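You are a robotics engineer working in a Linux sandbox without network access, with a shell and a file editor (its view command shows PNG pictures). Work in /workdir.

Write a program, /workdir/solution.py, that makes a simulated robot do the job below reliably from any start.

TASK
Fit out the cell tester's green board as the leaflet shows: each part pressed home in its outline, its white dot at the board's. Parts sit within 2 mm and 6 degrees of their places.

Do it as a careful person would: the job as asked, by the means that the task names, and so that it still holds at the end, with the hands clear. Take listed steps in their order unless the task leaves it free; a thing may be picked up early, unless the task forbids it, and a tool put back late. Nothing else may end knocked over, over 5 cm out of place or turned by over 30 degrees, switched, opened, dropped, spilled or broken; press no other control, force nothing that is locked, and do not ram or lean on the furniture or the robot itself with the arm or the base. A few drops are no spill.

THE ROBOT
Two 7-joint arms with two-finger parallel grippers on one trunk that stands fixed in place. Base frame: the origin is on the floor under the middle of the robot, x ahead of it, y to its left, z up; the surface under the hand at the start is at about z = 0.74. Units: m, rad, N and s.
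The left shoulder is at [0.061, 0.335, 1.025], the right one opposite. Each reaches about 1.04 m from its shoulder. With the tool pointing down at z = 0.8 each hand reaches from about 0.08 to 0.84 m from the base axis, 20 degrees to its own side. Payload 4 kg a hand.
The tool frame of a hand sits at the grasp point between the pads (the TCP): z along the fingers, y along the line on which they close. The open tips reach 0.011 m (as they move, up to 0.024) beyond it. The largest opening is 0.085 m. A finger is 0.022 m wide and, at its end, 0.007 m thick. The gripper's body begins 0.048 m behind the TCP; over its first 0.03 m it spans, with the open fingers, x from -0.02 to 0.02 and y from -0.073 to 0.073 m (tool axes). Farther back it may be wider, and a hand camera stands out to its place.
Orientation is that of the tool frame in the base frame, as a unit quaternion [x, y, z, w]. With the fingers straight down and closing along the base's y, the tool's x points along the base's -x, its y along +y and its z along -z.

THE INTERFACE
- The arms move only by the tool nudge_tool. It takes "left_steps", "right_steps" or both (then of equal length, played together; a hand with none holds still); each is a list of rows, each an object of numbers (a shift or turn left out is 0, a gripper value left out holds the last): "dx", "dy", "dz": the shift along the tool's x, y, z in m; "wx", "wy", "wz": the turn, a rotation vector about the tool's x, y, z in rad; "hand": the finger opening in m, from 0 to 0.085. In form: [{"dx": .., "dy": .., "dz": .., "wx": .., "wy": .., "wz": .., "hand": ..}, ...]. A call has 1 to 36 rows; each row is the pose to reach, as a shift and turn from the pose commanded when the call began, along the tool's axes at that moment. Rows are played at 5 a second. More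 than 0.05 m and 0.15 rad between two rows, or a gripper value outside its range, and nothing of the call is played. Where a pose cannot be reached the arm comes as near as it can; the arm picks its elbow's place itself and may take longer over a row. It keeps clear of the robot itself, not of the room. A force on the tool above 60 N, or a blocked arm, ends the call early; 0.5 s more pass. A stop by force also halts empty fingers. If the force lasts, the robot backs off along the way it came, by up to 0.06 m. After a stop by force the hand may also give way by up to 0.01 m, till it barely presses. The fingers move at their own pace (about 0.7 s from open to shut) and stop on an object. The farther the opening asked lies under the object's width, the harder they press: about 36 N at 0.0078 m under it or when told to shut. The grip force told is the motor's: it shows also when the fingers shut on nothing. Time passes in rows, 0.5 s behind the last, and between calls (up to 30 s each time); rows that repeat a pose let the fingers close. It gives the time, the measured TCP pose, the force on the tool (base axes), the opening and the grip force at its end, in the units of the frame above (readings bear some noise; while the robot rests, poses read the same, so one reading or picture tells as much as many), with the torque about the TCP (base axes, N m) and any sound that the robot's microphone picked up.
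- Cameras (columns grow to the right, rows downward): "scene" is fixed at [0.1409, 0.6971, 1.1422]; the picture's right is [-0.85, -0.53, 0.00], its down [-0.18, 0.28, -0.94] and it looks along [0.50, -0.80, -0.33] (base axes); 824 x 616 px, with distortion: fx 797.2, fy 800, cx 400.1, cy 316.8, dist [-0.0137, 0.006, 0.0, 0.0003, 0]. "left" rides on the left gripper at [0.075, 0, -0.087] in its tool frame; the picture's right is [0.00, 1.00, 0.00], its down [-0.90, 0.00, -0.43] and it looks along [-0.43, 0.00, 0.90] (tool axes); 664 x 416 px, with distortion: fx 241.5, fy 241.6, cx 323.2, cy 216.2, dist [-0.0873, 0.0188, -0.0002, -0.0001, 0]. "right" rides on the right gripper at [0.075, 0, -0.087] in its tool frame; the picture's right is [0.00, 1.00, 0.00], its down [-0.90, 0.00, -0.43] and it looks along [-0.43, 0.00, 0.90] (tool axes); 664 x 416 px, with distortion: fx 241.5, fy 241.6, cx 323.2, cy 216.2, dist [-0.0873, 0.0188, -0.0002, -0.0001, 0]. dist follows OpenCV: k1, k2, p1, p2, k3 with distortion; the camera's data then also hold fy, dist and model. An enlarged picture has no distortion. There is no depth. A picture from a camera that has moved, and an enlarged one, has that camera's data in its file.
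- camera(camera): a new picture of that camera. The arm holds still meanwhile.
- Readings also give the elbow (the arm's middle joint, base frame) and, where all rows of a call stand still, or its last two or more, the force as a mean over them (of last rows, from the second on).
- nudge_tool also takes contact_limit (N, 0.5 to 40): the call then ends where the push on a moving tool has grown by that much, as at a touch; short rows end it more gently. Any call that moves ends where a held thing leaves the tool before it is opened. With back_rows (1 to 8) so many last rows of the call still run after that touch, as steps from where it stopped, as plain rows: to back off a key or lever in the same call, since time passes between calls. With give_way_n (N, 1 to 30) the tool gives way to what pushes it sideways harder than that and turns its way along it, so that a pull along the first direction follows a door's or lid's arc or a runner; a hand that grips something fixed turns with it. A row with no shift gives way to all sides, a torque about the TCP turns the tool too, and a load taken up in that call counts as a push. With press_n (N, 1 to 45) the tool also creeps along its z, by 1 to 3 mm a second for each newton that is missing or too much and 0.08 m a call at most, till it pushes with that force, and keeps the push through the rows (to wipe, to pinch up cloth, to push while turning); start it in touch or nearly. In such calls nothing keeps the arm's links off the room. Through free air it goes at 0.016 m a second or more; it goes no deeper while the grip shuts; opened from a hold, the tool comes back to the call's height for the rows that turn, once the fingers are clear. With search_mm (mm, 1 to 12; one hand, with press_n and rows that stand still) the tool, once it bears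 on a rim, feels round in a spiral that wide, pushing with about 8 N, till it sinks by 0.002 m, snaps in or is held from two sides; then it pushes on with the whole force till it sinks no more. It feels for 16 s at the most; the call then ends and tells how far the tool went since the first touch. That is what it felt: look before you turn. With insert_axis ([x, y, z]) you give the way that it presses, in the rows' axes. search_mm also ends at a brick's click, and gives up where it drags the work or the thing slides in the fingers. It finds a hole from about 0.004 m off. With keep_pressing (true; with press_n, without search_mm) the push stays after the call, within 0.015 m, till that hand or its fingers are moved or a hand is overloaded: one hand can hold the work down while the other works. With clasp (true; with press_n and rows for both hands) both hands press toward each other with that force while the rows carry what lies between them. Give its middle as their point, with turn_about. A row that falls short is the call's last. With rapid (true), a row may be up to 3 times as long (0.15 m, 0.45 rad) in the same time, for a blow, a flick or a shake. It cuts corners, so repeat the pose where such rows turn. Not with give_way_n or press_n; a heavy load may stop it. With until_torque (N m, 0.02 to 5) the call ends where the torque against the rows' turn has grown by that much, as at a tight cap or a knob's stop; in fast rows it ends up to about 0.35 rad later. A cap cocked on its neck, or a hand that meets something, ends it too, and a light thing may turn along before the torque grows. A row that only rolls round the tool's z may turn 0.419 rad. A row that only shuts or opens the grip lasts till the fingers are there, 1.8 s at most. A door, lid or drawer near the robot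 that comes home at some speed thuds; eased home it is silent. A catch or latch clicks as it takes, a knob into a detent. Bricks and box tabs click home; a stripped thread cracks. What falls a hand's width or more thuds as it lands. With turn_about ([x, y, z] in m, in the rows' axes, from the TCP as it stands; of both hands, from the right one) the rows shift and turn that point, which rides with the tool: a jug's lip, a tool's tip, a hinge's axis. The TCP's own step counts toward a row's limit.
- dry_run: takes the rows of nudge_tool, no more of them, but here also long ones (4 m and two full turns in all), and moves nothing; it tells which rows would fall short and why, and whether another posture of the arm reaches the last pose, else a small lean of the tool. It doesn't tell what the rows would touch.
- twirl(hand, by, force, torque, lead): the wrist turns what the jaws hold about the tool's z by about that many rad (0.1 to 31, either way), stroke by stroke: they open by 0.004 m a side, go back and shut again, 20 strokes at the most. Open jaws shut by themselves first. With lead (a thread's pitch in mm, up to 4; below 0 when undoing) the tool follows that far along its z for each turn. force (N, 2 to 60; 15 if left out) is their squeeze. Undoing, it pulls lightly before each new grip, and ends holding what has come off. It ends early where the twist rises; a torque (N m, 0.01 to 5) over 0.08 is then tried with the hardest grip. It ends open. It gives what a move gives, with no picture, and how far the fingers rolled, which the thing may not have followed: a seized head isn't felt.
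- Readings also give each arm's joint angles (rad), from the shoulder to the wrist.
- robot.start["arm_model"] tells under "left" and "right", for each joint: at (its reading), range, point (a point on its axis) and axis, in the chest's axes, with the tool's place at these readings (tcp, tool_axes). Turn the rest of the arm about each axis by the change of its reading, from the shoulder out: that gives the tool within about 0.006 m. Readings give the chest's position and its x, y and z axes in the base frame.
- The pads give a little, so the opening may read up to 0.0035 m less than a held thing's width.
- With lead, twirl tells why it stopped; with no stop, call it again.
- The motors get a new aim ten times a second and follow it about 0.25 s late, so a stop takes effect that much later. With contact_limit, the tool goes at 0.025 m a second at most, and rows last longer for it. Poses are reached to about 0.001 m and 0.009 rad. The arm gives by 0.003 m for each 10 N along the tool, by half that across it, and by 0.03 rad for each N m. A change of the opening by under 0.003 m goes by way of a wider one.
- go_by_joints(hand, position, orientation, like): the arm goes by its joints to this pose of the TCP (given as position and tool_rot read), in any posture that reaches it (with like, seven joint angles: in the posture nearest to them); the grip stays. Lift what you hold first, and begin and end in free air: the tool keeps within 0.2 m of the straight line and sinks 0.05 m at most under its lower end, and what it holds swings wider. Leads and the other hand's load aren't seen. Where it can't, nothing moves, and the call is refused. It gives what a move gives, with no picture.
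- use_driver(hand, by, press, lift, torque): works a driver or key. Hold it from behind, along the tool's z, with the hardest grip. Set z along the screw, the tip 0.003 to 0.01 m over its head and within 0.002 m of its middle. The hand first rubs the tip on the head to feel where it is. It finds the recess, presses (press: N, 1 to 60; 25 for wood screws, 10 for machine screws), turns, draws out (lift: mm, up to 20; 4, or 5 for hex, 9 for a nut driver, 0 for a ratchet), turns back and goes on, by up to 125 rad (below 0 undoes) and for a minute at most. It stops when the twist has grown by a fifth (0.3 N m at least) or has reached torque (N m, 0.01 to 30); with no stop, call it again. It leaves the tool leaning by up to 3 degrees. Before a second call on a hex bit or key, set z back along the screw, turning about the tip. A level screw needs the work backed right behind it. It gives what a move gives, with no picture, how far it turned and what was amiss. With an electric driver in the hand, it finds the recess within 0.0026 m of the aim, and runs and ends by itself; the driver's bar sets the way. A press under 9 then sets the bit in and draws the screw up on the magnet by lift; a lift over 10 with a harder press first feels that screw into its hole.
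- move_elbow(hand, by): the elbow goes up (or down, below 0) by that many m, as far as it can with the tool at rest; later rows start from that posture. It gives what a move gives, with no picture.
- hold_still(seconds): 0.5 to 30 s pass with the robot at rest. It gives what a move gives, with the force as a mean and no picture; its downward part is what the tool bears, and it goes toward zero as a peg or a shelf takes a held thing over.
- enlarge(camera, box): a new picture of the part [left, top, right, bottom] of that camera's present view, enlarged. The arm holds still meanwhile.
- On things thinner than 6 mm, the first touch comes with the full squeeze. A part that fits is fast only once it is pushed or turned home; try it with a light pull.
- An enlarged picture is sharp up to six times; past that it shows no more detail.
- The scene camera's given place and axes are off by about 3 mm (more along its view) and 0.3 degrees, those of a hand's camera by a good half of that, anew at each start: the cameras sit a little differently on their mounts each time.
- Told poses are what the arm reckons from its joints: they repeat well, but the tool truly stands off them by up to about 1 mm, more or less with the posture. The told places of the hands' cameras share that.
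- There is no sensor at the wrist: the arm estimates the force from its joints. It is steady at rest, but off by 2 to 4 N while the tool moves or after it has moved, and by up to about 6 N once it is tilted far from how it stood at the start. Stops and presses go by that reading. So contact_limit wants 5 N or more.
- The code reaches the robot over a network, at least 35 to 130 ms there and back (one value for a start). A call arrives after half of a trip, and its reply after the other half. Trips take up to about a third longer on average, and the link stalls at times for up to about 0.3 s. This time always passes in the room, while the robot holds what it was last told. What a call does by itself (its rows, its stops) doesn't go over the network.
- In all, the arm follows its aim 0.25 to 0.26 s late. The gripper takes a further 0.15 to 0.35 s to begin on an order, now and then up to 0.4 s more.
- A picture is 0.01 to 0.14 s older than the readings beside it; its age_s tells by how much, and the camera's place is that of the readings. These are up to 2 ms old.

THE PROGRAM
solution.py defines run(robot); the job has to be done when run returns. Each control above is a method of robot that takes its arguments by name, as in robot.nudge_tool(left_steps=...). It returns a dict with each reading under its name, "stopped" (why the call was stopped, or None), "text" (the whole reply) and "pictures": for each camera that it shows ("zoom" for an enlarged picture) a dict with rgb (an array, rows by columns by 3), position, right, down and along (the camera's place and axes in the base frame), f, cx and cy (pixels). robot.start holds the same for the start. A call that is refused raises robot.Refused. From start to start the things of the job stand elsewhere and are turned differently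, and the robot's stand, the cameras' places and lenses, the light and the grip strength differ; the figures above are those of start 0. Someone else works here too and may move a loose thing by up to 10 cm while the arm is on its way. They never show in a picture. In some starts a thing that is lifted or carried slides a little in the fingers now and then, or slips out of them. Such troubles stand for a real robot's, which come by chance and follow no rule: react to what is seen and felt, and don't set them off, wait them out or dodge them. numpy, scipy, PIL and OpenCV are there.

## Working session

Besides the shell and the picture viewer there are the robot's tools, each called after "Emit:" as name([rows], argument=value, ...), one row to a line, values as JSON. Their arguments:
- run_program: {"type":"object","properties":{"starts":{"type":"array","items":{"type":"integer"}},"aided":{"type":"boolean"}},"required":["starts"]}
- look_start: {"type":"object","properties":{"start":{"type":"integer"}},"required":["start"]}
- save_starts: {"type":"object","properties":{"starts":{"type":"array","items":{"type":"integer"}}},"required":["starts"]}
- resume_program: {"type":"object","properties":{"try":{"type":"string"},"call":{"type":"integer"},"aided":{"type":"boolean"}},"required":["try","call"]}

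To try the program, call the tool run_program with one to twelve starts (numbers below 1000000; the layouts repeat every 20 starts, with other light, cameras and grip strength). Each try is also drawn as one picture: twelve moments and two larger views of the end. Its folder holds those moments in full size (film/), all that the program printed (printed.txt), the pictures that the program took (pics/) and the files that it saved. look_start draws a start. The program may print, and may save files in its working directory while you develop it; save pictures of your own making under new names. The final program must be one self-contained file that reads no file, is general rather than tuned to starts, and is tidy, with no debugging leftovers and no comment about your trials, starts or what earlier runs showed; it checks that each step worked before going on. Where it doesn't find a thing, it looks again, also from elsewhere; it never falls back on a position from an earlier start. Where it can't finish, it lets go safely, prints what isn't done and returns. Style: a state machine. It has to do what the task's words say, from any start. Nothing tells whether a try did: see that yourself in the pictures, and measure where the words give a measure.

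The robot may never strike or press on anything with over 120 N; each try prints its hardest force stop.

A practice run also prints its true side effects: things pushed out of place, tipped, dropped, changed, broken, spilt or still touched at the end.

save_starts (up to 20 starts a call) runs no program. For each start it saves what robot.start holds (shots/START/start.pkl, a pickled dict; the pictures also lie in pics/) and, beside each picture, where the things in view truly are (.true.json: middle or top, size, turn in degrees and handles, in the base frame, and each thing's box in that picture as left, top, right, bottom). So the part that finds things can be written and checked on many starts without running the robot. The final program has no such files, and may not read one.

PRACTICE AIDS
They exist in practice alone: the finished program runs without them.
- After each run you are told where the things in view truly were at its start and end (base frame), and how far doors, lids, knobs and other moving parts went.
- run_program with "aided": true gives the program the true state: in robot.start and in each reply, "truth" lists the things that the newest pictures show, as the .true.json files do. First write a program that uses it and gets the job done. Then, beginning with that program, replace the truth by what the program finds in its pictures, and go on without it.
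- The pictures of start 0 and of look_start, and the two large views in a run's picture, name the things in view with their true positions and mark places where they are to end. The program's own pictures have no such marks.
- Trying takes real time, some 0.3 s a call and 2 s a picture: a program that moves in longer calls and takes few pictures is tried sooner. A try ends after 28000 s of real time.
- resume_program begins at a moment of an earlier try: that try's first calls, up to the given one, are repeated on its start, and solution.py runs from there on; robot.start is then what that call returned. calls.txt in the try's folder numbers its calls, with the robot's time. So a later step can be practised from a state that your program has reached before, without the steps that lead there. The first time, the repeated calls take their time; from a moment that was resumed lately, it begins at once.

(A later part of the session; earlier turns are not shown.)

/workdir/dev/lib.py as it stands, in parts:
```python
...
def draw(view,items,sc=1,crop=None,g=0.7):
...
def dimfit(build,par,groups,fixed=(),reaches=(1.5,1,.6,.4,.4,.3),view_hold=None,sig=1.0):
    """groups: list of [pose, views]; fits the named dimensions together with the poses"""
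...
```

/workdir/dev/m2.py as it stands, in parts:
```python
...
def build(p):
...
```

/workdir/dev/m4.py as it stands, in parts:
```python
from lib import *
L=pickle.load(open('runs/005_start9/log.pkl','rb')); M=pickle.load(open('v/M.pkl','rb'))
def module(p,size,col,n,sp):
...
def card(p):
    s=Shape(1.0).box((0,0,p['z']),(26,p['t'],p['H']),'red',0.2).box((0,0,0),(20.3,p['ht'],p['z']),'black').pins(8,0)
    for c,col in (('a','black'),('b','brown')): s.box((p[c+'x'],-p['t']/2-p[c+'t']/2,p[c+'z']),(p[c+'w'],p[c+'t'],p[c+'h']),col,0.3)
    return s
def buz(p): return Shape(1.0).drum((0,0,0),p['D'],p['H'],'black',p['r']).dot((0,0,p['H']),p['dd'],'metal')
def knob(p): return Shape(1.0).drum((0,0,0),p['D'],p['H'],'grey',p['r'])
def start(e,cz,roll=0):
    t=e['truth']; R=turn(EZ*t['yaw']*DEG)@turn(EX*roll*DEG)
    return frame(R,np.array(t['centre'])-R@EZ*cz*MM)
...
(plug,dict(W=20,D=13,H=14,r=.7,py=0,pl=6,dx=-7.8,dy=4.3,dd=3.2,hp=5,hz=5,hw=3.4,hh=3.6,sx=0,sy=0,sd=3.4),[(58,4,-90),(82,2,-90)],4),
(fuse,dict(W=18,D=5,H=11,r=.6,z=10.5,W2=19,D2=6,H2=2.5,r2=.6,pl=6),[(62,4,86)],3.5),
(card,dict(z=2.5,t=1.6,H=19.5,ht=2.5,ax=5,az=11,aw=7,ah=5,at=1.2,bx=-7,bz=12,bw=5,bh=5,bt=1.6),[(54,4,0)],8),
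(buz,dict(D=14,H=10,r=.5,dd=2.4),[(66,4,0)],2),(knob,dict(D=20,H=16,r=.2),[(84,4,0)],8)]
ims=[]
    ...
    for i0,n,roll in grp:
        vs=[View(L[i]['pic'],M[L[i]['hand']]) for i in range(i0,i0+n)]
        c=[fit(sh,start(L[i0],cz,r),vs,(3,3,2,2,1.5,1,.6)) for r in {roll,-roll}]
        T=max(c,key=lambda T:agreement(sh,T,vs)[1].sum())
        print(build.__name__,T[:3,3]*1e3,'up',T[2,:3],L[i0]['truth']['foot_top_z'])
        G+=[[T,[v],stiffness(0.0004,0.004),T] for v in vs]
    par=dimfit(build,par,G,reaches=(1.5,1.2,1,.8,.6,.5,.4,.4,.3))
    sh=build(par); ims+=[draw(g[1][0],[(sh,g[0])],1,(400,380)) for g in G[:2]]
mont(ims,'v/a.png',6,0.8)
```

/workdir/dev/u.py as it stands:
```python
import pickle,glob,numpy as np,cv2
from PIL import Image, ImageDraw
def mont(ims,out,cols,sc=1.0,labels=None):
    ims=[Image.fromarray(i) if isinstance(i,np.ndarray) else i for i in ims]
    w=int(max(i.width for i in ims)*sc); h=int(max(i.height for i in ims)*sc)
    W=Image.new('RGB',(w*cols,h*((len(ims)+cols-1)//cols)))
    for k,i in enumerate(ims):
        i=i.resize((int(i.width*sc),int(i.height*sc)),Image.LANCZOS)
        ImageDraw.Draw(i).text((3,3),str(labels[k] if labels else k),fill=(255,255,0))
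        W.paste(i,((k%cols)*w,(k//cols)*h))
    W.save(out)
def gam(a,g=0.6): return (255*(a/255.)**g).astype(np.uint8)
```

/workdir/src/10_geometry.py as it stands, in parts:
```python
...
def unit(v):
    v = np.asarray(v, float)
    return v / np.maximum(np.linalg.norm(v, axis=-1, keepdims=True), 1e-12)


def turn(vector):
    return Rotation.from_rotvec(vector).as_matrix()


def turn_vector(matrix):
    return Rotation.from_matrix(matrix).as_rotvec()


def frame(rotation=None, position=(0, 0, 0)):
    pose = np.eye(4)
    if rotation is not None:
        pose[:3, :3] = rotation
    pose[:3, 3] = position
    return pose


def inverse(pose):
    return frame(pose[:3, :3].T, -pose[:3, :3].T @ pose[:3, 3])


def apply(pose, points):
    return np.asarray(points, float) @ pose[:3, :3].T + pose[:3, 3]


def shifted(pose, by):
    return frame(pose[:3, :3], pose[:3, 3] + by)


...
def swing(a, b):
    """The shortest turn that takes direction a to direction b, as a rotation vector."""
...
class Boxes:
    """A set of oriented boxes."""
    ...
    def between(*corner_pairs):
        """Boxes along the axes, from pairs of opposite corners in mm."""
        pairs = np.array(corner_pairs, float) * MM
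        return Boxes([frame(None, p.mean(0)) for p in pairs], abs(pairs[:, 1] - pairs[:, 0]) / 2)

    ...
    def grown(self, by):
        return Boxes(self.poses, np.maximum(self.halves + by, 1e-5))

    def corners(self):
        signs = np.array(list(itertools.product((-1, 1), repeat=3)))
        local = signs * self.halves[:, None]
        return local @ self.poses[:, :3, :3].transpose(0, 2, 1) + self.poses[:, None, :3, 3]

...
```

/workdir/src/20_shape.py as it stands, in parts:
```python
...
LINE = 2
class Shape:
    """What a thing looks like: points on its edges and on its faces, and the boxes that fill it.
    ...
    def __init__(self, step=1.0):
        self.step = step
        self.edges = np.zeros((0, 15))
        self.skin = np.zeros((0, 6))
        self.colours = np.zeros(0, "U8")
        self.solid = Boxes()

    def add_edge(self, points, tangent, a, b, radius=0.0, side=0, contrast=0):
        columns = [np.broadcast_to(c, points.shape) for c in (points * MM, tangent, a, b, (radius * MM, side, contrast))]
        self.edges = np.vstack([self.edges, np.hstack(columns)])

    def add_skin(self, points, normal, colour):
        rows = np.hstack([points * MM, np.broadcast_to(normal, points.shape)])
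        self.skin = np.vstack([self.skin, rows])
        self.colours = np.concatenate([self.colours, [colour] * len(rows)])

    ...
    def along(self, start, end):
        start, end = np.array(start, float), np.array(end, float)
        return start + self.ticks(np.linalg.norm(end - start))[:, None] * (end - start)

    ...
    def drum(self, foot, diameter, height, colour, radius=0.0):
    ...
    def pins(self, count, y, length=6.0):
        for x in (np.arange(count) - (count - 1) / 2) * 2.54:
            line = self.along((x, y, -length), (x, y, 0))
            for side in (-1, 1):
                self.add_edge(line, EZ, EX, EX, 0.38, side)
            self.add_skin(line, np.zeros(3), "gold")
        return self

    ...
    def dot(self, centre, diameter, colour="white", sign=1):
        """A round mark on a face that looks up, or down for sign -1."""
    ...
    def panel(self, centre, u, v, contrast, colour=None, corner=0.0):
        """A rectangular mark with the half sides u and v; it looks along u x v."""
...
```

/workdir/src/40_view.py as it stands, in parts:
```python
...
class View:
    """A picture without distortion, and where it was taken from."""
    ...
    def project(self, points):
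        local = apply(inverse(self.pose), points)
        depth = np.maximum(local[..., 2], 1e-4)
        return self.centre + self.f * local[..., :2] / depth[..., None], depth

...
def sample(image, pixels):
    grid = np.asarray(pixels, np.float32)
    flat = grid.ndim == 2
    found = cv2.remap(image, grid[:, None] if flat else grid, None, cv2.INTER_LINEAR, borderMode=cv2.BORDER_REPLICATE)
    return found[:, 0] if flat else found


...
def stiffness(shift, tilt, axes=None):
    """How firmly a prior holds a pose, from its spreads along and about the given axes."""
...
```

View /workdir/v/a.png

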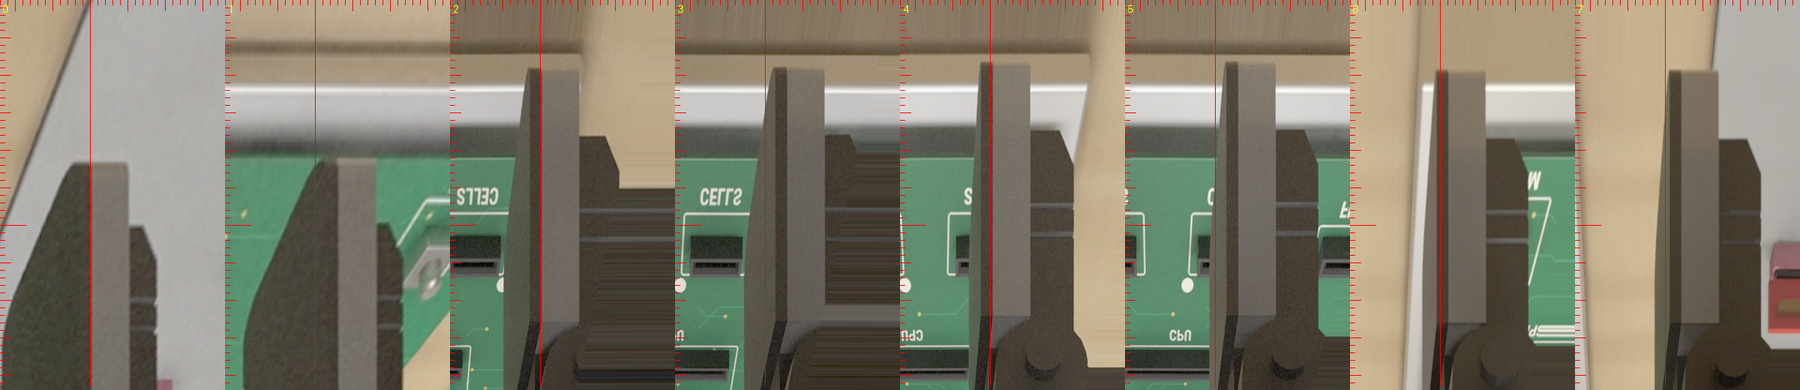

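View /workdir/v/b.png

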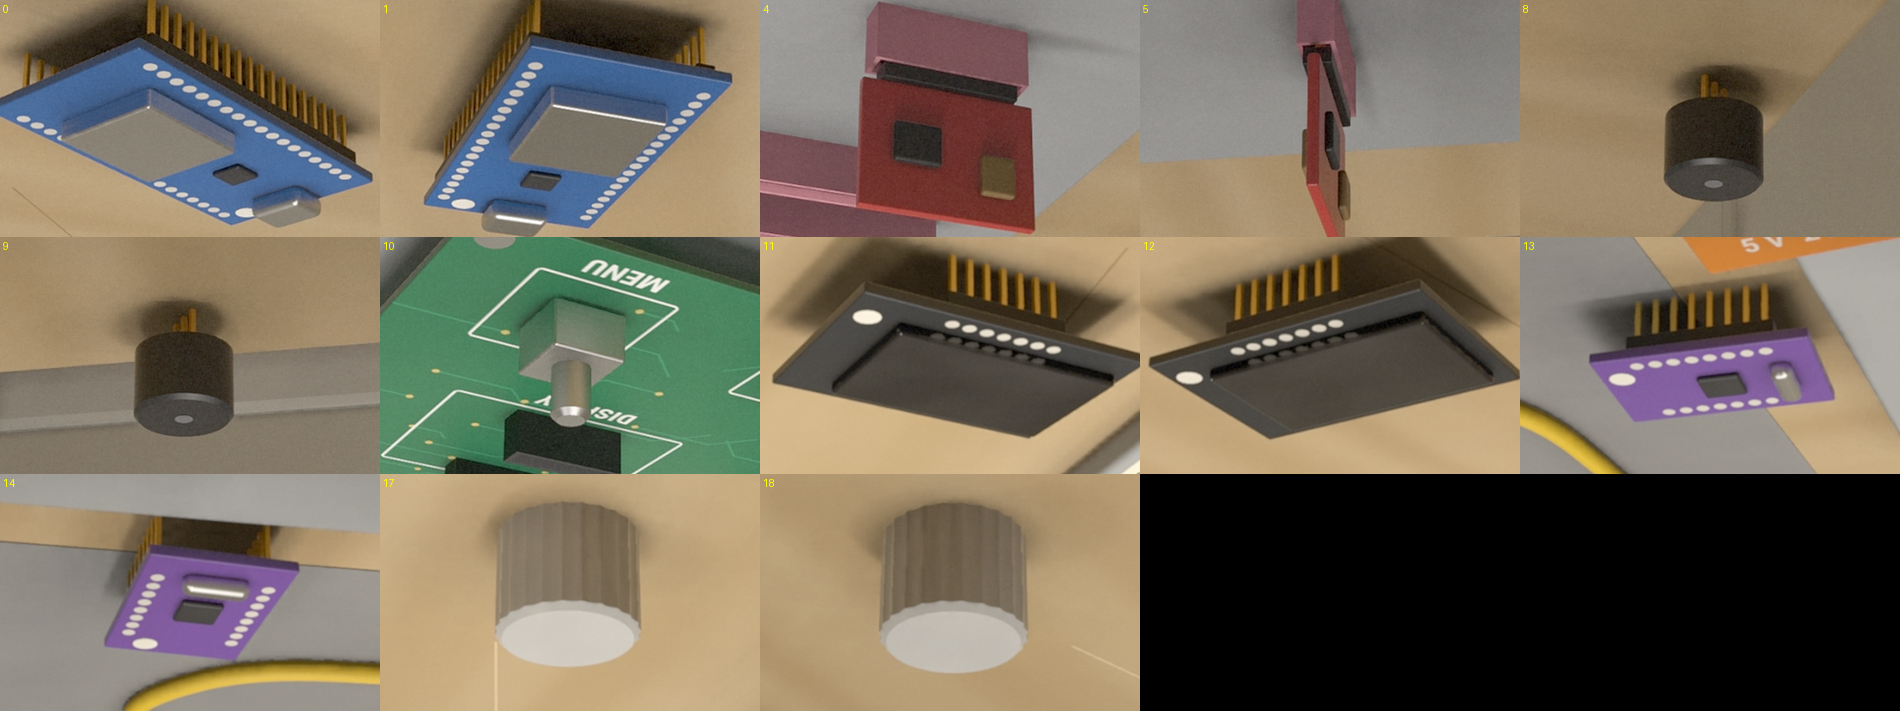

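```bash
cd /workdir; python3 - <<'E'
s=open('dev/m4.py').read()
s=s.replace("M=pickle","L2=pickle.load(open('runs/007_start9/log.pkl','rb')); M=pickle")
s=s.replace("vs=[View(L[i]['pic'],M[L[i]['hand']]) for i in range(i0,i0+n)]","vs=[View(e['pic'],M[e['hand']]) for e in [x for x in L2 if x.get('truth') and x['truth']['centre']==L[i0]['truth']['centre']]+L[i0:i0+n]]")
s=s.replace("s.box((p[c+'x'],-p['t']/2-p[c+'t']/2,p[c+'z']),(p[c+'w'],p[c+'t'],p[c+'h']),col,0.3)","[s.box((p[c+'x'],sg*(p['t']/2+p[c+'t']/2),p[c+'z']),(p[c+'w'],p[c+'t'],p[c+'h']),col,0.3) for sg in (1,-1)]")
s=s.replace("H=19.5,ht=2.5,ax=5,az=11,aw=7,ah=5,at=1.2,bx=-7,bz=12,bw=5,bh=5,bt=1.6","H=19.5,ht=2.5,ax=5,az=9.5,aw=7,ah=7,at=1.2,bx=-7,bz=12,bw=5,bh=6,bt=1.2")
s=s.replace("def buz(p): return Shape(1.0).drum((0,0,0),p['D'],p['H'],'black',p['r']).dot((0,0,p['H']),p['dd'],'metal')","def buz(p): return Shape(1.0).drum((0,0,0),p['D'],p['H'],'black').dot((0,0,p['H2']),p['dd'],'metal').drum((0,0,p['H']),p['D2'],p['H2']-p['H'],'black').pins(3,0)")
s=s.replace("dict(D=14,H=10,r=.5,dd=2.4)","dict(D=14,H=9.3,D2=12.8,H2=10,dd=2.2)")
s=s.replace("def knob(p): return Shape(1.0).drum((0,0,0),p['D'],p['H'],'grey',p['r'])","def knob(p): return Shape(1.0).drum((0,0,0),p['D'],p['H'],'grey').dot((0,0,p['H2']),p['D2'],'grey')").replace("dict(D=20,H=16,r=.2)","dict(D=19.6,H=15,D2=18,H2=16)")
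s=s.replace("W=18,D=5,H=11,r=.6,z=10.5,W2=19,D2=6,H2=2.5,r2=.6","W=19,D=5,H=10.5,r=.5,z=10,W2=19,D2=6,H2=3,r2=.5")
s=s.replace("reaches=(1.5,1.2,1,.8,.6,.5,.4,.4,.3))","reaches=(.8,.7,.6,.5,.4,.4,.3),fixed=('t',))")
s=s.replace("(3,3,2,2,1.5,1,.6)) for r in {roll,-roll}]","(2,1.5,1,.6)) for r in {roll,-roll} for dz in (0,1,2)]").replace("start(L[i0],cz,r)","start(L[i0],cz-dz,r)")
s=s.replace("for g in G[:2]]","for g in G[:1]]").replace("mont(ims,'v/a.png',6,0.8)","mont(ims,'v/a.png',5,0.9)").replace("(400,380)","(400,280)")
s=s.replace("stiffness(0.0004,0.004),T]","stiffness(0.0007,0.004),T]").replace("        G+=[[T,[v]","        G+=[[fit(sh,T,[v],(1.5,1,.6),hold=stiffness(.001,.004)),[v]")
open('dev/m4.py','w').write(s)
E
python3 dev/m4.py
cat > dev/m6.py <<'E'
from lib import *
M=pickle.load(open('v/M.pkl','rb')); L2=pickle.load(open('runs/007_start9/log.pkl','rb'))
ims=[]
for s,name in ((5,'first module board'),(5,'second module board')):
    pass
import json
def flat(pic):
    K=np.array([[pic['f'],0,pic['cx']],[0,pic['fy'],pic['cy']],[0,0,1]]); K2=K.copy(); K2[1,1]=pic['f']
    return dict(pic,rgb=cv2.undistort(pic['rgb'],K,np.array(pic['dist']),None,K2))
d=pickle.load(open('shots/1/start.pkl','rb'))
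for v,c,yaw in ((View(flat(d['pictures']['scene'])),(0.61,0.3),-90),(View(L2[20]['pic'],M['right']),(0.56,-0.24),-90)):
    X,Y=np.meshgrid(np.arange(-120,120,1/3),np.arange(105,-105,-1/3))
    T=frame(turn(EZ*yaw*DEG),(*c,0.754))
    im=gam(sample(v.rgb,v.project(apply(T,np.stack([X,Y,0*X],-1)*MM))[0]),0.8)
    for t in range(-120,121,10): cv2.line(im,((t+120)*3,0),((t+120)*3,8+8*(t%50==0)),(255,0,0)); 
    for t in range(-100,101,10): cv2.line(im,(0,(105-t)*3),(8+8*(t%50==0),(105-t)*3),(255,0,0))
    ims.append(im)
mont(ims,'v/b.png',2)
E
python3 dev/m6.py
```

```text
cpu [703.57 258.06 746.07] up [ 0.   -0.01  1.  ] [0.74, 0.753]
hd=2.33 pd=1.75 dd=3.55? dx=-23.10 dy=8.08 sx=7.90 sy=-0.03 sw=19.07? sd=16.01 sh=3.06 ux=-22.85? uw=6.29? ud=9.13? uh=3.41? ur=1.67? cx=-9.98 cw=4.96 ch=0.79  rms 0.056
radio [ 599.46 -368.49  745.8 ] up [-0.01 -0.01  1.  ] [0.74, 0.752]
hd=2.33 pd=1.79 dd=3.56 dx=-12.03 dy=4.52 ux=10.03 uw=3.56 ud=9.45? uh=1.64 cx=1.00 cw=5.78 ch=1.00  rms 0.056
disp [ 424.64 -133.33  745.55] up [-0.    0.01  1.  ] [0.74, 0.752]
hd=2.44 pd=1.83 dd=3.63 dx=-18.10 dy=9.55 sx=2.96 sw=33.66 sd=21.15 sh=2.08  rms 0.074
relay [468.94 249.31 751.91] up [ 0.01 -0.    1.  ] [0.746, 0.767]
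relay [ 536.43 -339.78  751.74] up [-0.  0.  1.] [0.746, 0.767]
D=15.65 H=15.59 r=0.88 dx=-6.82 dy=4.97 dd=3.51  rms 0.06
plug [444.28 307.41 746.14] up [ 0.02 -1.   -0.  ] [0.74, 0.753]
plug [ 697.7  -227.02  746.34] up [ 0.01 -1.   -0.03] [0.74, 0.753]
W=20.04 D=13.08? H=14.08 r=0.96? py=-0.06 pl=6.00? dx=-7.32? dy=4.11? dd=3.54? hp=5.00 hz=5.39? hw=3.33 hh=2.94? sx=0.10 sy=-0.94? sd=3.71  rms 0.059
fuse [468.59 194.58 747.86] up [-0.01  1.    0.08] [0.745, 0.752]
W=19.03? D=4.25? H=10.27? r=0.52? z=10.20? W2=18.75? D2=5.55? H2=2.75? r2=0.02? pl=6.00?  rms 0.053
card [561.44 363.05 755.06] up [-0.   -0.01  1.  ] [0.749, 0.777]
z=3.12 H=19.26 ht=1.51 ax=4.99 az=9.64? aw=6.82? ah=7.58? at=1.23 bx=-6.89 bz=12.64? bw=5.08? bh=5.69? bt=1.31  rms 0.058
buz [641.45 454.2  745.98] up [ 0. -0.  1.] [0.74, 0.756]
D=13.94 H=9.37 D2=12.82 H2=10.11 dd=2.50  rms 0.047
knob [452.98  -7.7  739.93] up [-0.01 -0.01  1.  ] [0.74, 0.756]
D=19.71 H=15.02 D2=18.03 H2=16.04  rms 0.066
```

View /workdir/v/a.png

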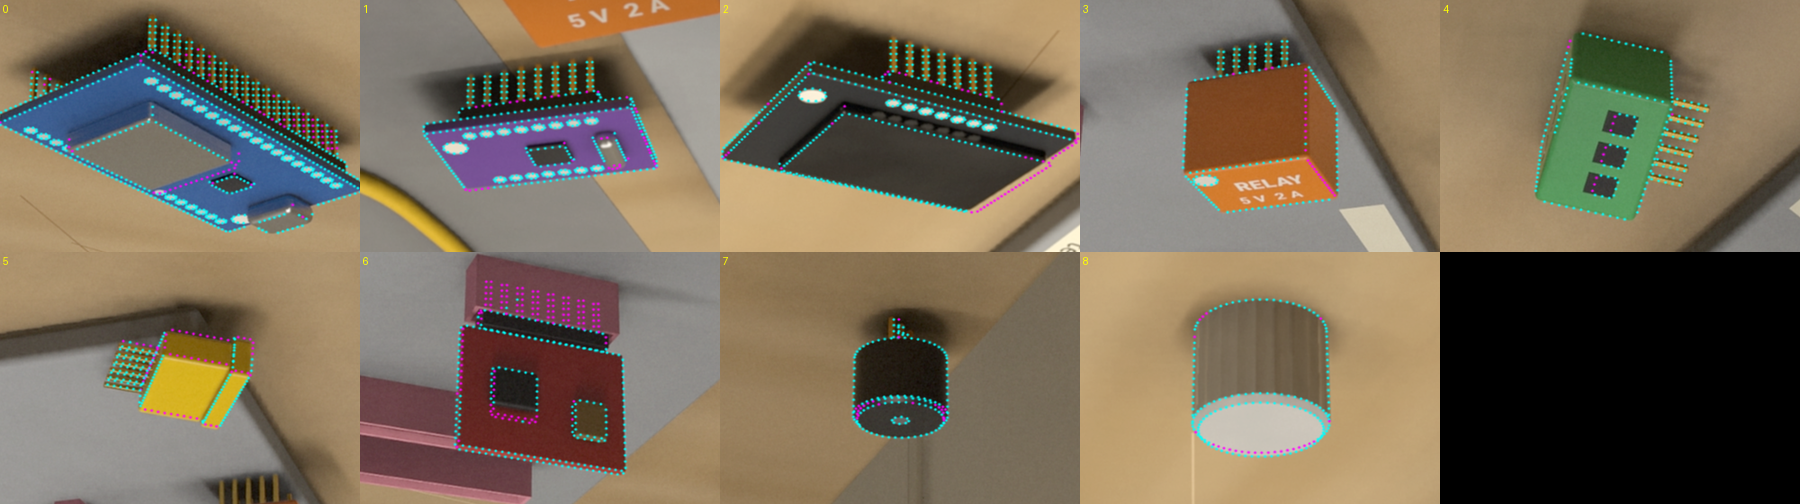

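View /workdir/v/b.png

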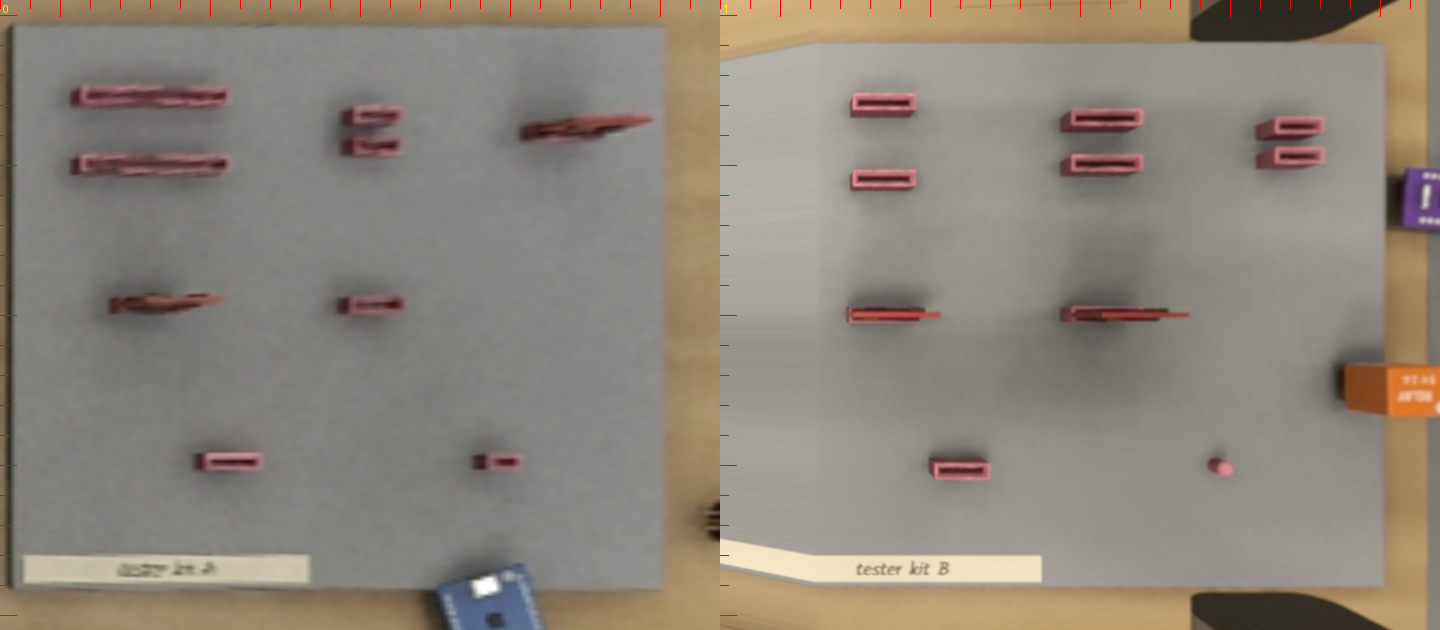

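```bash
cd /workdir
python3 - <<'E'
s=open('src/20_shape.py').read()
s=s.replace('''            self.add_skin(line, np.zeros(3), "gold")
        return self''','''            self.add_edge(np.array([[x, y, -length]]), EX, -EZ, EY)
            self.add_edge(np.array([[x, y, -length]]), EX, -EZ, -EY)
            self.add_skin(line, np.zeros(3), "gold")
        self.blades += Boxes.between(((-1.27 * count + 0.6, y - 0.7, -length), (1.27 * count - 0.6, y + 0.7, 0)))
        return self''')
s=s.replace("        self.solid = Boxes()\n","        self.solid = Boxes()\n        self.blades = Boxes()\n")
open('src/20_shape.py','w').write(s)
E
cat > src/30_kit.py <<'E'
class Kind:
    """A kind of part. Its origin is the middle of the face that seats, its pins point along -z.

    grips lists, for each way of pinching it, the closing axis (0 for x, 1 for y, None for any way
    across a round body), the width, and the face that the pads touch (half length, foot, top).
    """

    def __init__(self, name, colour, shape, grips, rows, symmetry=1, flat=None):
        self.name, self.colour, self.shape, self.grips = name, colour, shape, grips
        self.rows = rows
        self.symmetry = symmetry
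        self.boxes = shape.solid + shape.blades
        self.corners = self.boxes.corners().reshape(-1, 3)
        self.middle = (self.corners.min(0) + self.corners.max(0)) / 2
        self.radius = np.linalg.norm(self.corners - self.middle, axis=1).max()
        self.top = self.corners[:, 2].max()
        self.flat = np.array([0, 0, self.top]) if flat is None else np.array(flat) * MM


def pin_rows(count, spacing=None):
    return [(count, 0.0)] if spacing is None else [(count, -spacing / 2), (count, spacing / 2)]


def module(name, colour, size, rows, dot, fittings, flat):
    shape, foot, top = Shape().box((0, 0, 2.45), (*size, 1.6), colour), 2.45, 4.05
    for count, y in rows:
        shape.box((0, y, 0), (count * 2.54, 2.5, foot), "black").pins(count, y)
        for x in (np.arange(count) - (count - 1) / 2) * 2.54:
            shape.dot((x, y, top), 1.8)
    shape.dot((*dot, top), 3.6)
    for x, fitting, tint, radius in fittings:
        shape.box((x, 0, top), fitting, tint, radius, foot=False)
    grips = [(0, size[0], size[1] / 2, foot, top), (1, size[1], size[0] / 2, foot, top)]
    return Kind(name, colour, shape, grips, rows, flat=flat)


def make_kinds():
    card = Shape().box((0, 0, 2.6), (26, 1.6, 19.4), "red", 0.2).box((0, 0, 0), (20.3, 2.5, 2.6), "black").pins(8, 0)
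    for side in (-1, 1):
        card.box((5, side * 1.4, 9.5), (7, 1.2, 7), "black", 0.3).box((-7, side * 1.4, 12), (5, 1.2, 6), "brown", 0.3)
    relay = Shape().box((0, 0, 0), (19, 15.55, 15.55), "orange", 0.8).pins(5, -5).pins(5, 5).dot((-6.85, 5, 15.55), 3.5)
    plug = Shape().box((0, 0, 0), (20, 13, 14), "green", 0.9).pins(6, 0).dot((-7.3, 4.1, 14), 3.5)
    for x in (-5, 0, 5):
        plug.panel((x, -6.5, 5.95), 1.67 * EX, 2.03 * EZ, -1, "black").dot((x, -0.95, 14), 3.7, "metal")
    fuse = Shape().box((0, 0, 0), (19, 4.5, 10.2), "yellow", 0.5).box((0, 0, 10), (19, 6, 3), "yellow", 0.5).pins(6, 0)
    buzzer = Shape(0.7).drum((0, 0, 0), 14, 9.3, "black").drum((0, 0, 9.3), 12.8, 0.7, "black")
    buzzer.dot((0, 0, 10), 2.45, "metal").pins(3, 0)
    knob = Shape().drum((0, 0, 0), 19.7, 15, "grey").dot((0, 0, 16), 18, "grey").dot((0, 0, 0), 6.6, "black", -1)
    knob.solid += Boxes.between(((-6, -6, 15), (6, 6, 15.9)))
    kinds = [
        module("processor", "blue", (52, 27), pin_rows(18, 22.86), (-23.1, 8.1),
               [(8, (18.4, 16, 3), "metal", 0.3), (-23, (6.2, 9, 3.2), "metal", 1.2), (-10, (5, 5, 0.8), "black", 0.2)],
               (3, 0, 7.05)),
        module("radio", "purple", (30, 20), pin_rows(8, 15.24), (-12, 4.5),
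               [(10, (3.6, 9.4, 1.9), "metal", 0.9), (1, (5.8, 5.8, 1), "black", 0.2)], (0, 0, 5.5)),
        module("display", "black", (42, 30), pin_rows(7, 25.4), (-18.1, 9.55),
               [(3, (33.7, 21.1, 2.05), "black", 0.3)], (0, 0, 6.1)),
        Kind("card", "red", card, [(0, 26, 0.8, 2.6, 22), (1, 4, 9, 9.5, 18)], pin_rows(8), 2),
        Kind("relay", "orange", relay, [(0, 19, 7, 0.8, 14.7), (1, 15.5, 8.7, 0.8, 14.7)], pin_rows(5, 10)),
        Kind("plug", "green", plug, [(0, 20, 5.6, 0.9, 13.1), (1, 13, 9.1, 0.9, 13.1)], pin_rows(6)),
        Kind("fuse", "yellow", fuse, [(0, 19, 2, 0.5, 12.5), (1, 6, 9, 10.3, 12.7)], pin_rows(6), 2),
        Kind("buzzer", "black", buzzer, [(None, 14, 0.5, 0, 9.3)], pin_rows(3), 2),
        Kind("knob", "grey", knob, [(None, 20, 0.8, 0, 15)], [], 0),
    ]
    return {kind.name: kind for kind in kinds}


KINDS = make_kinds()

# The leaflet's places in the order of its steps, in mm from the middle of the green board.
# The board's x runs along its title; its white dots lie towards -x and +y, like those of the parts.
LEAFLET = [
    ("processor", -62, -6),
    ("radio", 0, -6), ("display", 66, -6),
    ("card", -90, 46), ("card", -52, 46), ("card", -14, 46), ("card", 24, 46),
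    ("relay", 60, 44), ("relay", 94, 44),
    ("plug", -88, -54), ("plug", -48, -54),
    ("knob", 84, -54), ("buzzer", 40, -54), ("fuse", -4, -54),
]
OUTLINES = {"processor": (52, 27), "radio": (30, 20), "display": (42, 30), "card": (26, 7), "relay": (19, 15.5),
            "plug": (20, 13), "knob": (20, 20), "buzzer": (14, 14), "fuse": (19, 7)}
SOCKET_HEIGHT = 8.0
SHAFT_TOP = 16.4
BOARD_HEIGHT = 21.6 * MM
TRAY_HEIGHT = 6 * MM
TRAY_SPOTS = [(-66, 58), (8, 58), (72, 58), (-66, 0), (8, 0), (-40, -52), (48, -52)]
TRAY_KINDS = [["processor", "relay", "card", "card", "plug", "fuse", "buzzer"],
              ["display", "radio", "relay", "card", "card", "plug", "knob"]]


def add_sockets(shape, kind, x, y, colour):
    for count, offset in kind.rows:
        shape.box((x, y + offset, 0), (count * 2.54 + 3, 5.3, SOCKET_HEIGHT), colour)
        shape.panel((x, y + offset, SOCKET_HEIGHT), (count * 1.27 + 0.5) * EX, 1.7 * EY, 0)


def make_board():
    board = Shape(1.5).panel((0, 0, 0), 109.8 * EX, 74.9 * EY, 0)
    for name, x, y in LEAFLET:
        width, depth = OUTLINES[name]
        board.panel((x, y, 0), (width / 2 + 1.82) * EX, (depth / 2 + 1.82) * EY, LINE, corner=1.5)
        if KINDS[name].symmetry == 1:
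            board.dot((x - width / 2 - 2.05, y + depth / 2 + 5.05, 0), 4.45)
        add_sockets(board, KINDS[name], x, y, "black")
        if name == "knob":
            board.box((x, y, 0), (11.8, 11.8, 7), "metal").drum((x, y, 7), 5.9, SHAFT_TOP - 7.8, "metal")
    board.solid += Boxes.between(((-110, -75, -1.6), (110, 75, -0.05)), ((-118, -83, -21.6), (118, 83, -9.6)))
    return board


def make_tray(names):
    tray = Shape(2.0).box((0, 0, -6), (220, 190, 6), "grey", 0.5)
    for name, (x, y) in zip(names, TRAY_SPOTS):
        add_sockets(tray, KINDS[name], x, y, "pink")
        if name == "knob":
            tray.drum((x, y, 0), 5.5, 7, "pink")
    return tray


BOARD = make_board()
TRAYS = [make_tray(names) for names in TRAY_KINDS]


E
cat > src/50_arm.py <<'E'
# ---------------------------------------------------------------- the arms

DOWN = np.diag([-1.0, 1.0, -1.0])
WIDE = 0.085
PAD_HALF_WIDTH = 11 * MM


def tip_reach(opening):
    """How far the finger tips stand beyond the TCP at this opening."""
    return math.sqrt(0.0575 ** 2 - (opening / 2 - 0.0057) ** 2) - 0.033


@functools.lru_cache(maxsize=256)
def hand_boxes(opening):
    """The boxes that fill a hand, in its tool frame; the first four are the fingers."""
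    w, tip = opening / 2 / MM, tip_reach(opening) / MM
    parts = [((-11, w, tip - 37.5), (11, w + 6.9, tip)),
             ((-7, w + 6.9, tip - 45), (7, w + 13.8, tip - 6.5)),
             ((-14, w, tip - 62), (14, w + 24, tip - 38)),
             ((-20, w - 2, -60), (20, min(w + 45, 75), tip - 47))]
    sides = [np.array(part) * (1, side, 1) for part in parts for side in (-1, 1)]
    return Boxes.between(*sides, ((-20, -75, -100), (20, 75, -48)), ((-40, -45, -140), (40, 45, -62)),
                         ((-62, -22, -125), (-30, 22, -70)), ((-48, -48, -200), (90, 48, -135)),
                         ((-48, -48, -360), (48, 48, -200)), ((55, -24, -120), (102, 24, -78)))


def pad_shape(opening):
    """The edges of the two pads that a hand's own camera sees."""
    w, tip = opening / 2 / MM, tip_reach(opening) / MM
    shape = Shape()
    for side in (-1, 1):
        for y, normal in ((w, -EY), (w + 6.7, EY)):
            shape.add_edge(shape.along((11, side * y, tip - 36), (11, side * y, tip - 6)), EZ, EX, side * normal)
        shape.add_edge(shape.along((6, side * (w + 0.5), tip - 5), (6, side * (w + 6.2), tip - 5)), EY, EX, EZ, 5)
        shape.add_edge(shape.along((11, side * (w + 2), tip - 37.5), (11, side * (w + 6.2), tip - 37.5)), EY, EX, -EZ)
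    return shape


def tool_axes(yaw, lean=(0, 0, 0)):
    return turn(lean) @ turn(yaw * EZ) @ DOWN


def lean_and_yaw(axes):
    lean = swing(-EZ, axes[:, 2])
    upright = turn(-lean) @ axes @ DOWN
    return lean, math.atan2(upright[1, 0], upright[0, 0])


def wrapped(angle):
    return (angle + math.pi) % (2 * math.pi) - math.pi


def straight(start, end, step=0.048, angle=0.14):
    """Poses along the straight way between two poses, without the first."""
    shift, spin = end[:3, 3] - start[:3, 3], turn_vector(end[:3, :3] @ start[:3, :3].T)
    count = max(1, math.ceil(max(np.linalg.norm(shift) / step, np.linalg.norm(spin) / angle)))
    return [frame(turn(spin * k / count) @ start[:3, :3], start[:3, 3] + shift * k / count) for k in range(1, count + 1)]


class Arm:
    """One arm with its hand and camera. Poses are those of the TCP as the arm tells them."""

    def __init__(self, link, name):
        self.link, self.name = link, name
        self.side = 1 if name == "left" else -1
        self.aim = self.pose
        self.opening = WIDE
        self.lens = link.robot.start["pictures"][name]
        self.camera = inverse(self.pose) @ View(self.lens).pose
        self.mount = np.eye(4)
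        self.fingers = np.eye(4)
        model = link.robot.start["arm_model"][name]
        joints = np.array(model["point"])
        chest = frame(np.transpose(link.readings["chest axes"]), link.readings["chest position"])
        self.shoulder = apply(chest, [*joints[0, :2], joints[1, 2]])
        self.upper, self.lower = (np.linalg.norm(joints[k + 2] - joints[k]) for k in (1, 3))
        self.wrist = np.linalg.norm(model["tcp"] - joints[5])

    def reading(self, key):
        return self.link.readings[f"{self.name}_{key}"]

    @property
    def pose(self):
        return frame(Rotation.from_quat(self.reading("tool_rot")).as_matrix(), self.reading("position"))

    @property
    def hand(self):
        """Where the fingers are, in the terms of what this hand's camera sees."""
        return self.pose @ self.fingers

    @property
    def width(self):
        return self.reading("gripper_width")

    @property
    def force(self):
        return np.array(self.reading("wrist_force"))

    def boxes(self):
        return hand_boxes(round(self.width, 4)).at(self.hand)

    def posture(self, pose):
        """With the elbow up: the arm's stretch, the wrist's bend and roll, and the last joint's angle."""
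        z = pose[:3, 2]
        line = pose[:3, 3] - self.wrist * z - self.shoulder
        stretch = np.linalg.norm(line)
        line = line / stretch
        up = unit(EZ - line[2] * line)
        cosine = np.clip((self.lower ** 2 + stretch ** 2 - self.upper ** 2) / (2 * self.lower * stretch), -1, 1)
        sine = math.sqrt(1 - cosine ** 2)
        forearm, below = cosine * line - sine * up, -sine * line - cosine * up
        roll = math.atan2(np.cross(below, z) @ forearm, below @ z)
        ahead = forearm @ pose[:3, :2]
        return stretch, math.acos(np.clip(forearm @ z, -1, 1)), roll, self.side * math.atan2(-ahead[1], ahead[0])

    def strain(self, pose):
        """How awkward a pose is: 0 for an easy one, infinite for one out of reach."""
        stretch, bend, roll, last = self.posture(pose)
        spare = self.upper + self.lower - stretch
        if spare < 0.006 or stretch < 0.27 or not 0.2 < bend < 1.97 or abs(roll) > 2.3:
            return math.inf
        excesses = (0.04 - spare) / 0.03, (bend - 1.8) / 0.2, (0.5 - bend) / 0.3, abs(roll) - 1.5, (abs(last) - 2.8) / 0.5
        return sum(max(0.0, excess) ** 2 for excess in excesses)

    def rows(self, poses, opening=None):
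        back, rows = inverse(self.aim), []
        for pose in poses:
            step = back @ pose
            row = dict(zip(("dx", "dy", "dz", "wx", "wy", "wz"), map(float, (*step[:3, 3], *turn_vector(step[:3, :3])))))
            rows.append(row if opening is None else dict(row, hand=float(np.clip(opening, 0, WIDE))))
        return rows

    def would_reach(self, poses):
        """Asks the robot whether the arm can follow these poses."""
        stride = math.ceil(len(poses) / 30)
        reply = self.link.robot.dry_run(**{f"{self.name}_steps": self.rows(poses[::-1][::stride][::-1])})
        return "would fall short" not in reply["text"]

    def play(self, poses, opening=None, **options):
        """Follows poses that lie one row apart. Tells whether the last one was reached unhindered."""
        if opening is not None:
            self.opening = opening
        for first in range(0, len(poses), 36):
            batch = poses[first:first + 36]
            reply = self.link.call("nudge_tool", **{f"{self.name}_steps": self.rows(batch, opening)}, **options)
            off, askew = gap(self.pose, batch[-1])
            if reply["stopped"] or "out of reach" in reply["text"] or "press_n" in options or off > 0.005 or askew > 0.04:
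                self.aim = self.pose
                return not reply["stopped"] and off < 0.003 and askew < 0.03
            self.aim = straight(batch[-1], self.pose, off / 3.5 + 1e-9, 1.0)[0]
        return True

    def go(self, pose, opening=None, step=0.048, **options):
        return self.play(straight(self.aim, pose, step), opening, **options)

    def grip(self, opening):
        self.play([self.aim] * 2, opening)

    def pixel(self, points, pose=None):
        """Where points appear in this hand's plain picture."""
        local = apply(inverse((self.pose if pose is None else pose) @ self.camera @ self.mount), points)
        flat = local[..., :2] / np.maximum(local[..., 2:], 1e-3)
        r2 = np.minimum((flat ** 2).sum(-1, keepdims=True), 4)
        k1, k2 = self.lens.get("dist", (0, 0))[:2]
        return flat * (1 + k1 * r2 + k2 * r2 ** 2) * self.lens["f"] + (self.lens["cx"], self.lens["cy"])

    def enlarge(self, centre, half_width):
        size = np.array(self.lens["rgb"].shape[1::-1])
        half = np.clip(half_width, size[0] / 12, size[0] / 2) * size / size[0]
        centre = np.clip(centre, half, size - half)
        box = [int(round(value)) for value in (*(centre - half), *(centre + half))]
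        picture = self.link.call("enlarge", camera=self.name, box=box)["pictures"]["zoom"]
        cover = self.boxes()[:-3] + self.link.other(self).boxes()
        return View(picture, self.mount, cover.grown(0.2 * MM))

    def look(self, point, radius):
        """An enlarged picture that shows at least this much round a point."""
        distance = np.linalg.norm(point - apply(self.pose, self.camera[:3, 3]))
        return self.enlarge(self.pixel(point), 1.6 * self.lens["f"] * radius / distance)


class Link:
    """The robot, with its newest readings."""

    def __init__(self, robot):
        self.robot = robot
        self.readings = dict(robot.start)
        self.arms = [Arm(self, "left"), Arm(self, "right")]

    def call(self, control, **arguments):
        reply = getattr(self.robot, control)(**arguments)
        self.readings.update(reply)
        return reply

    def other(self, arm):
        return self.arms[arm is self.arms[0]]


def plain_view(picture):
    """A camera's plain picture, freed of its distortion."""
    f, cx, cy = picture["f"], picture["cx"], picture["cy"]
    lens, ideal = (np.array([[f, 0, cx], [0, fy, cy], [0, 0, 1.0]]) for fy in (picture.get("fy", f), f))
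    return View(dict(picture, rgb=cv2.undistort(picture["rgb"], lens, np.array(picture.get("dist", [0.0] * 5)), None, ideal)))


E
cat > dev/e5.py <<'E'
def run(robot):
    link=Link(robot); log=[]
    import pickle
    truth={ (t['name'],tuple(t['centre'])):t for t in robot.start['truth']}
    cards=sorted([t['centre'] for t in truth.values() if t['name']=='charger card'],key=lambda c:c[1])
    B=np.array([round((cards[0][0]+0.04)*20)/20,round(((cards[0][1]+cards[3][1])/2-0.059)*20)/20+0.03,0.7616])
    for t in truth.values():
        if 'green' in t['name']: B[:2]=t['centre'][:2]
    raw=link.call
    def call(c,**k):
        r=raw(c,**k)
        if c=='enlarge': log.append(dict(pic=r['pictures']['zoom'],hand=k['camera'],poses={a.name:a.pose for a in link.arms},widths={a.name:a.width for a in link.arms},truth=r.get('truth')))
        else:
            ex=[l for l in r['text'].split('\n') if not l.startswith(('left_','right_','chest','t:','left joints','right joints'))]
            if ex: print(ex)
        return r
    link.call=call
    for a in link.arms: a.go(frame(tool_axes(a.side*0.5),(0.4,a.side*0.4,0.98)))
    for a in link.arms:
        done=set()
        for k,(dx,dy,yaw) in enumerate(((-0.16,0.27,30),(0.06,0.27,30),(-0.14,0.0,20))):
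            p=B+(dx,a.side*dy,0); p[2]=0.95
            T=frame(tool_axes(a.side*yaw*DEG),p)
            while a.strain(T)>1: T=shifted(T,-0.01*unit((T[:3,3]-a.shoulder)*(1,1,0)))
            a.go(T,0.06)
            print(a.name,np.round(a.posture(a.pose),2),a.reading('joint angles'))
            if k==0:
                a.enlarge(a.pixel(apply(a.pose,(11*MM,0,0.003))),100); log[-1]['what']='fingers'
            for u in (166,498):
                a.enlarge((u,125),190); log[-1]['what']='tile'
            for key,t in truth.items():
                if 'board' in t['name'] or 'lead' in t['name'] or key in done: continue
                u,v=a.pixel(np.array(t['centre']))
                if 90<u<574 and 30<v<245 and a.side*(t['centre'][1]-B[1])>-0.02:
                    a.look(np.array(t['centre']),0.04); log[-1].update(what='part',part=t); done.add(key)
        for yaw in (110,200) if B[0]<0.68 else (100,):
            a.go(frame(tool_axes(a.side*(yaw-45)*DEG),B+(-0.04,0,0.12)))
            a.go(frame(tool_axes(a.side*yaw*DEG),B+(-0.04,0,0.12)),WIDE)
            print(a.name,np.round(a.posture(a.pose),2),a.reading('joint angles'))
            a.look(B,0.10); log[-1]['what']='board'
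        if a.side==1: a.go(frame(tool_axes(a.side*2.2),(0.4,a.side*0.4,0.98)))
    for e in log: e['pic']=dict(e['pic'],rgb=cv2.imencode('.png',e['pic']['rgb'])[1])
    pickle.dump(log,open('log.pkl','wb'))
E
cat src/*.py dev/e5.py > solution.py; python3 -c "
import time; t=time.time(); import solution; print(time.time()-t, len(solution.BOARD.edges), {k:(len(v.shape.edges),len(v.shape.skin)) for k,v in solution.KINDS.items()})"; df -h /workdir | tail -1
```

```text
0.49298524856567383 3747 {'processor': (1659, 3100), 'radio': (819, 1186), 'display': (911, 2748), 'card': (584, 1070), 'relay': (331, 876), 'plug': (337, 704), 'fuse': (308, 542), 'buzzer': (339, 1176), 'knob': (232, 963)}
/dev/vda        252G  2.0G   80G   3% /
```

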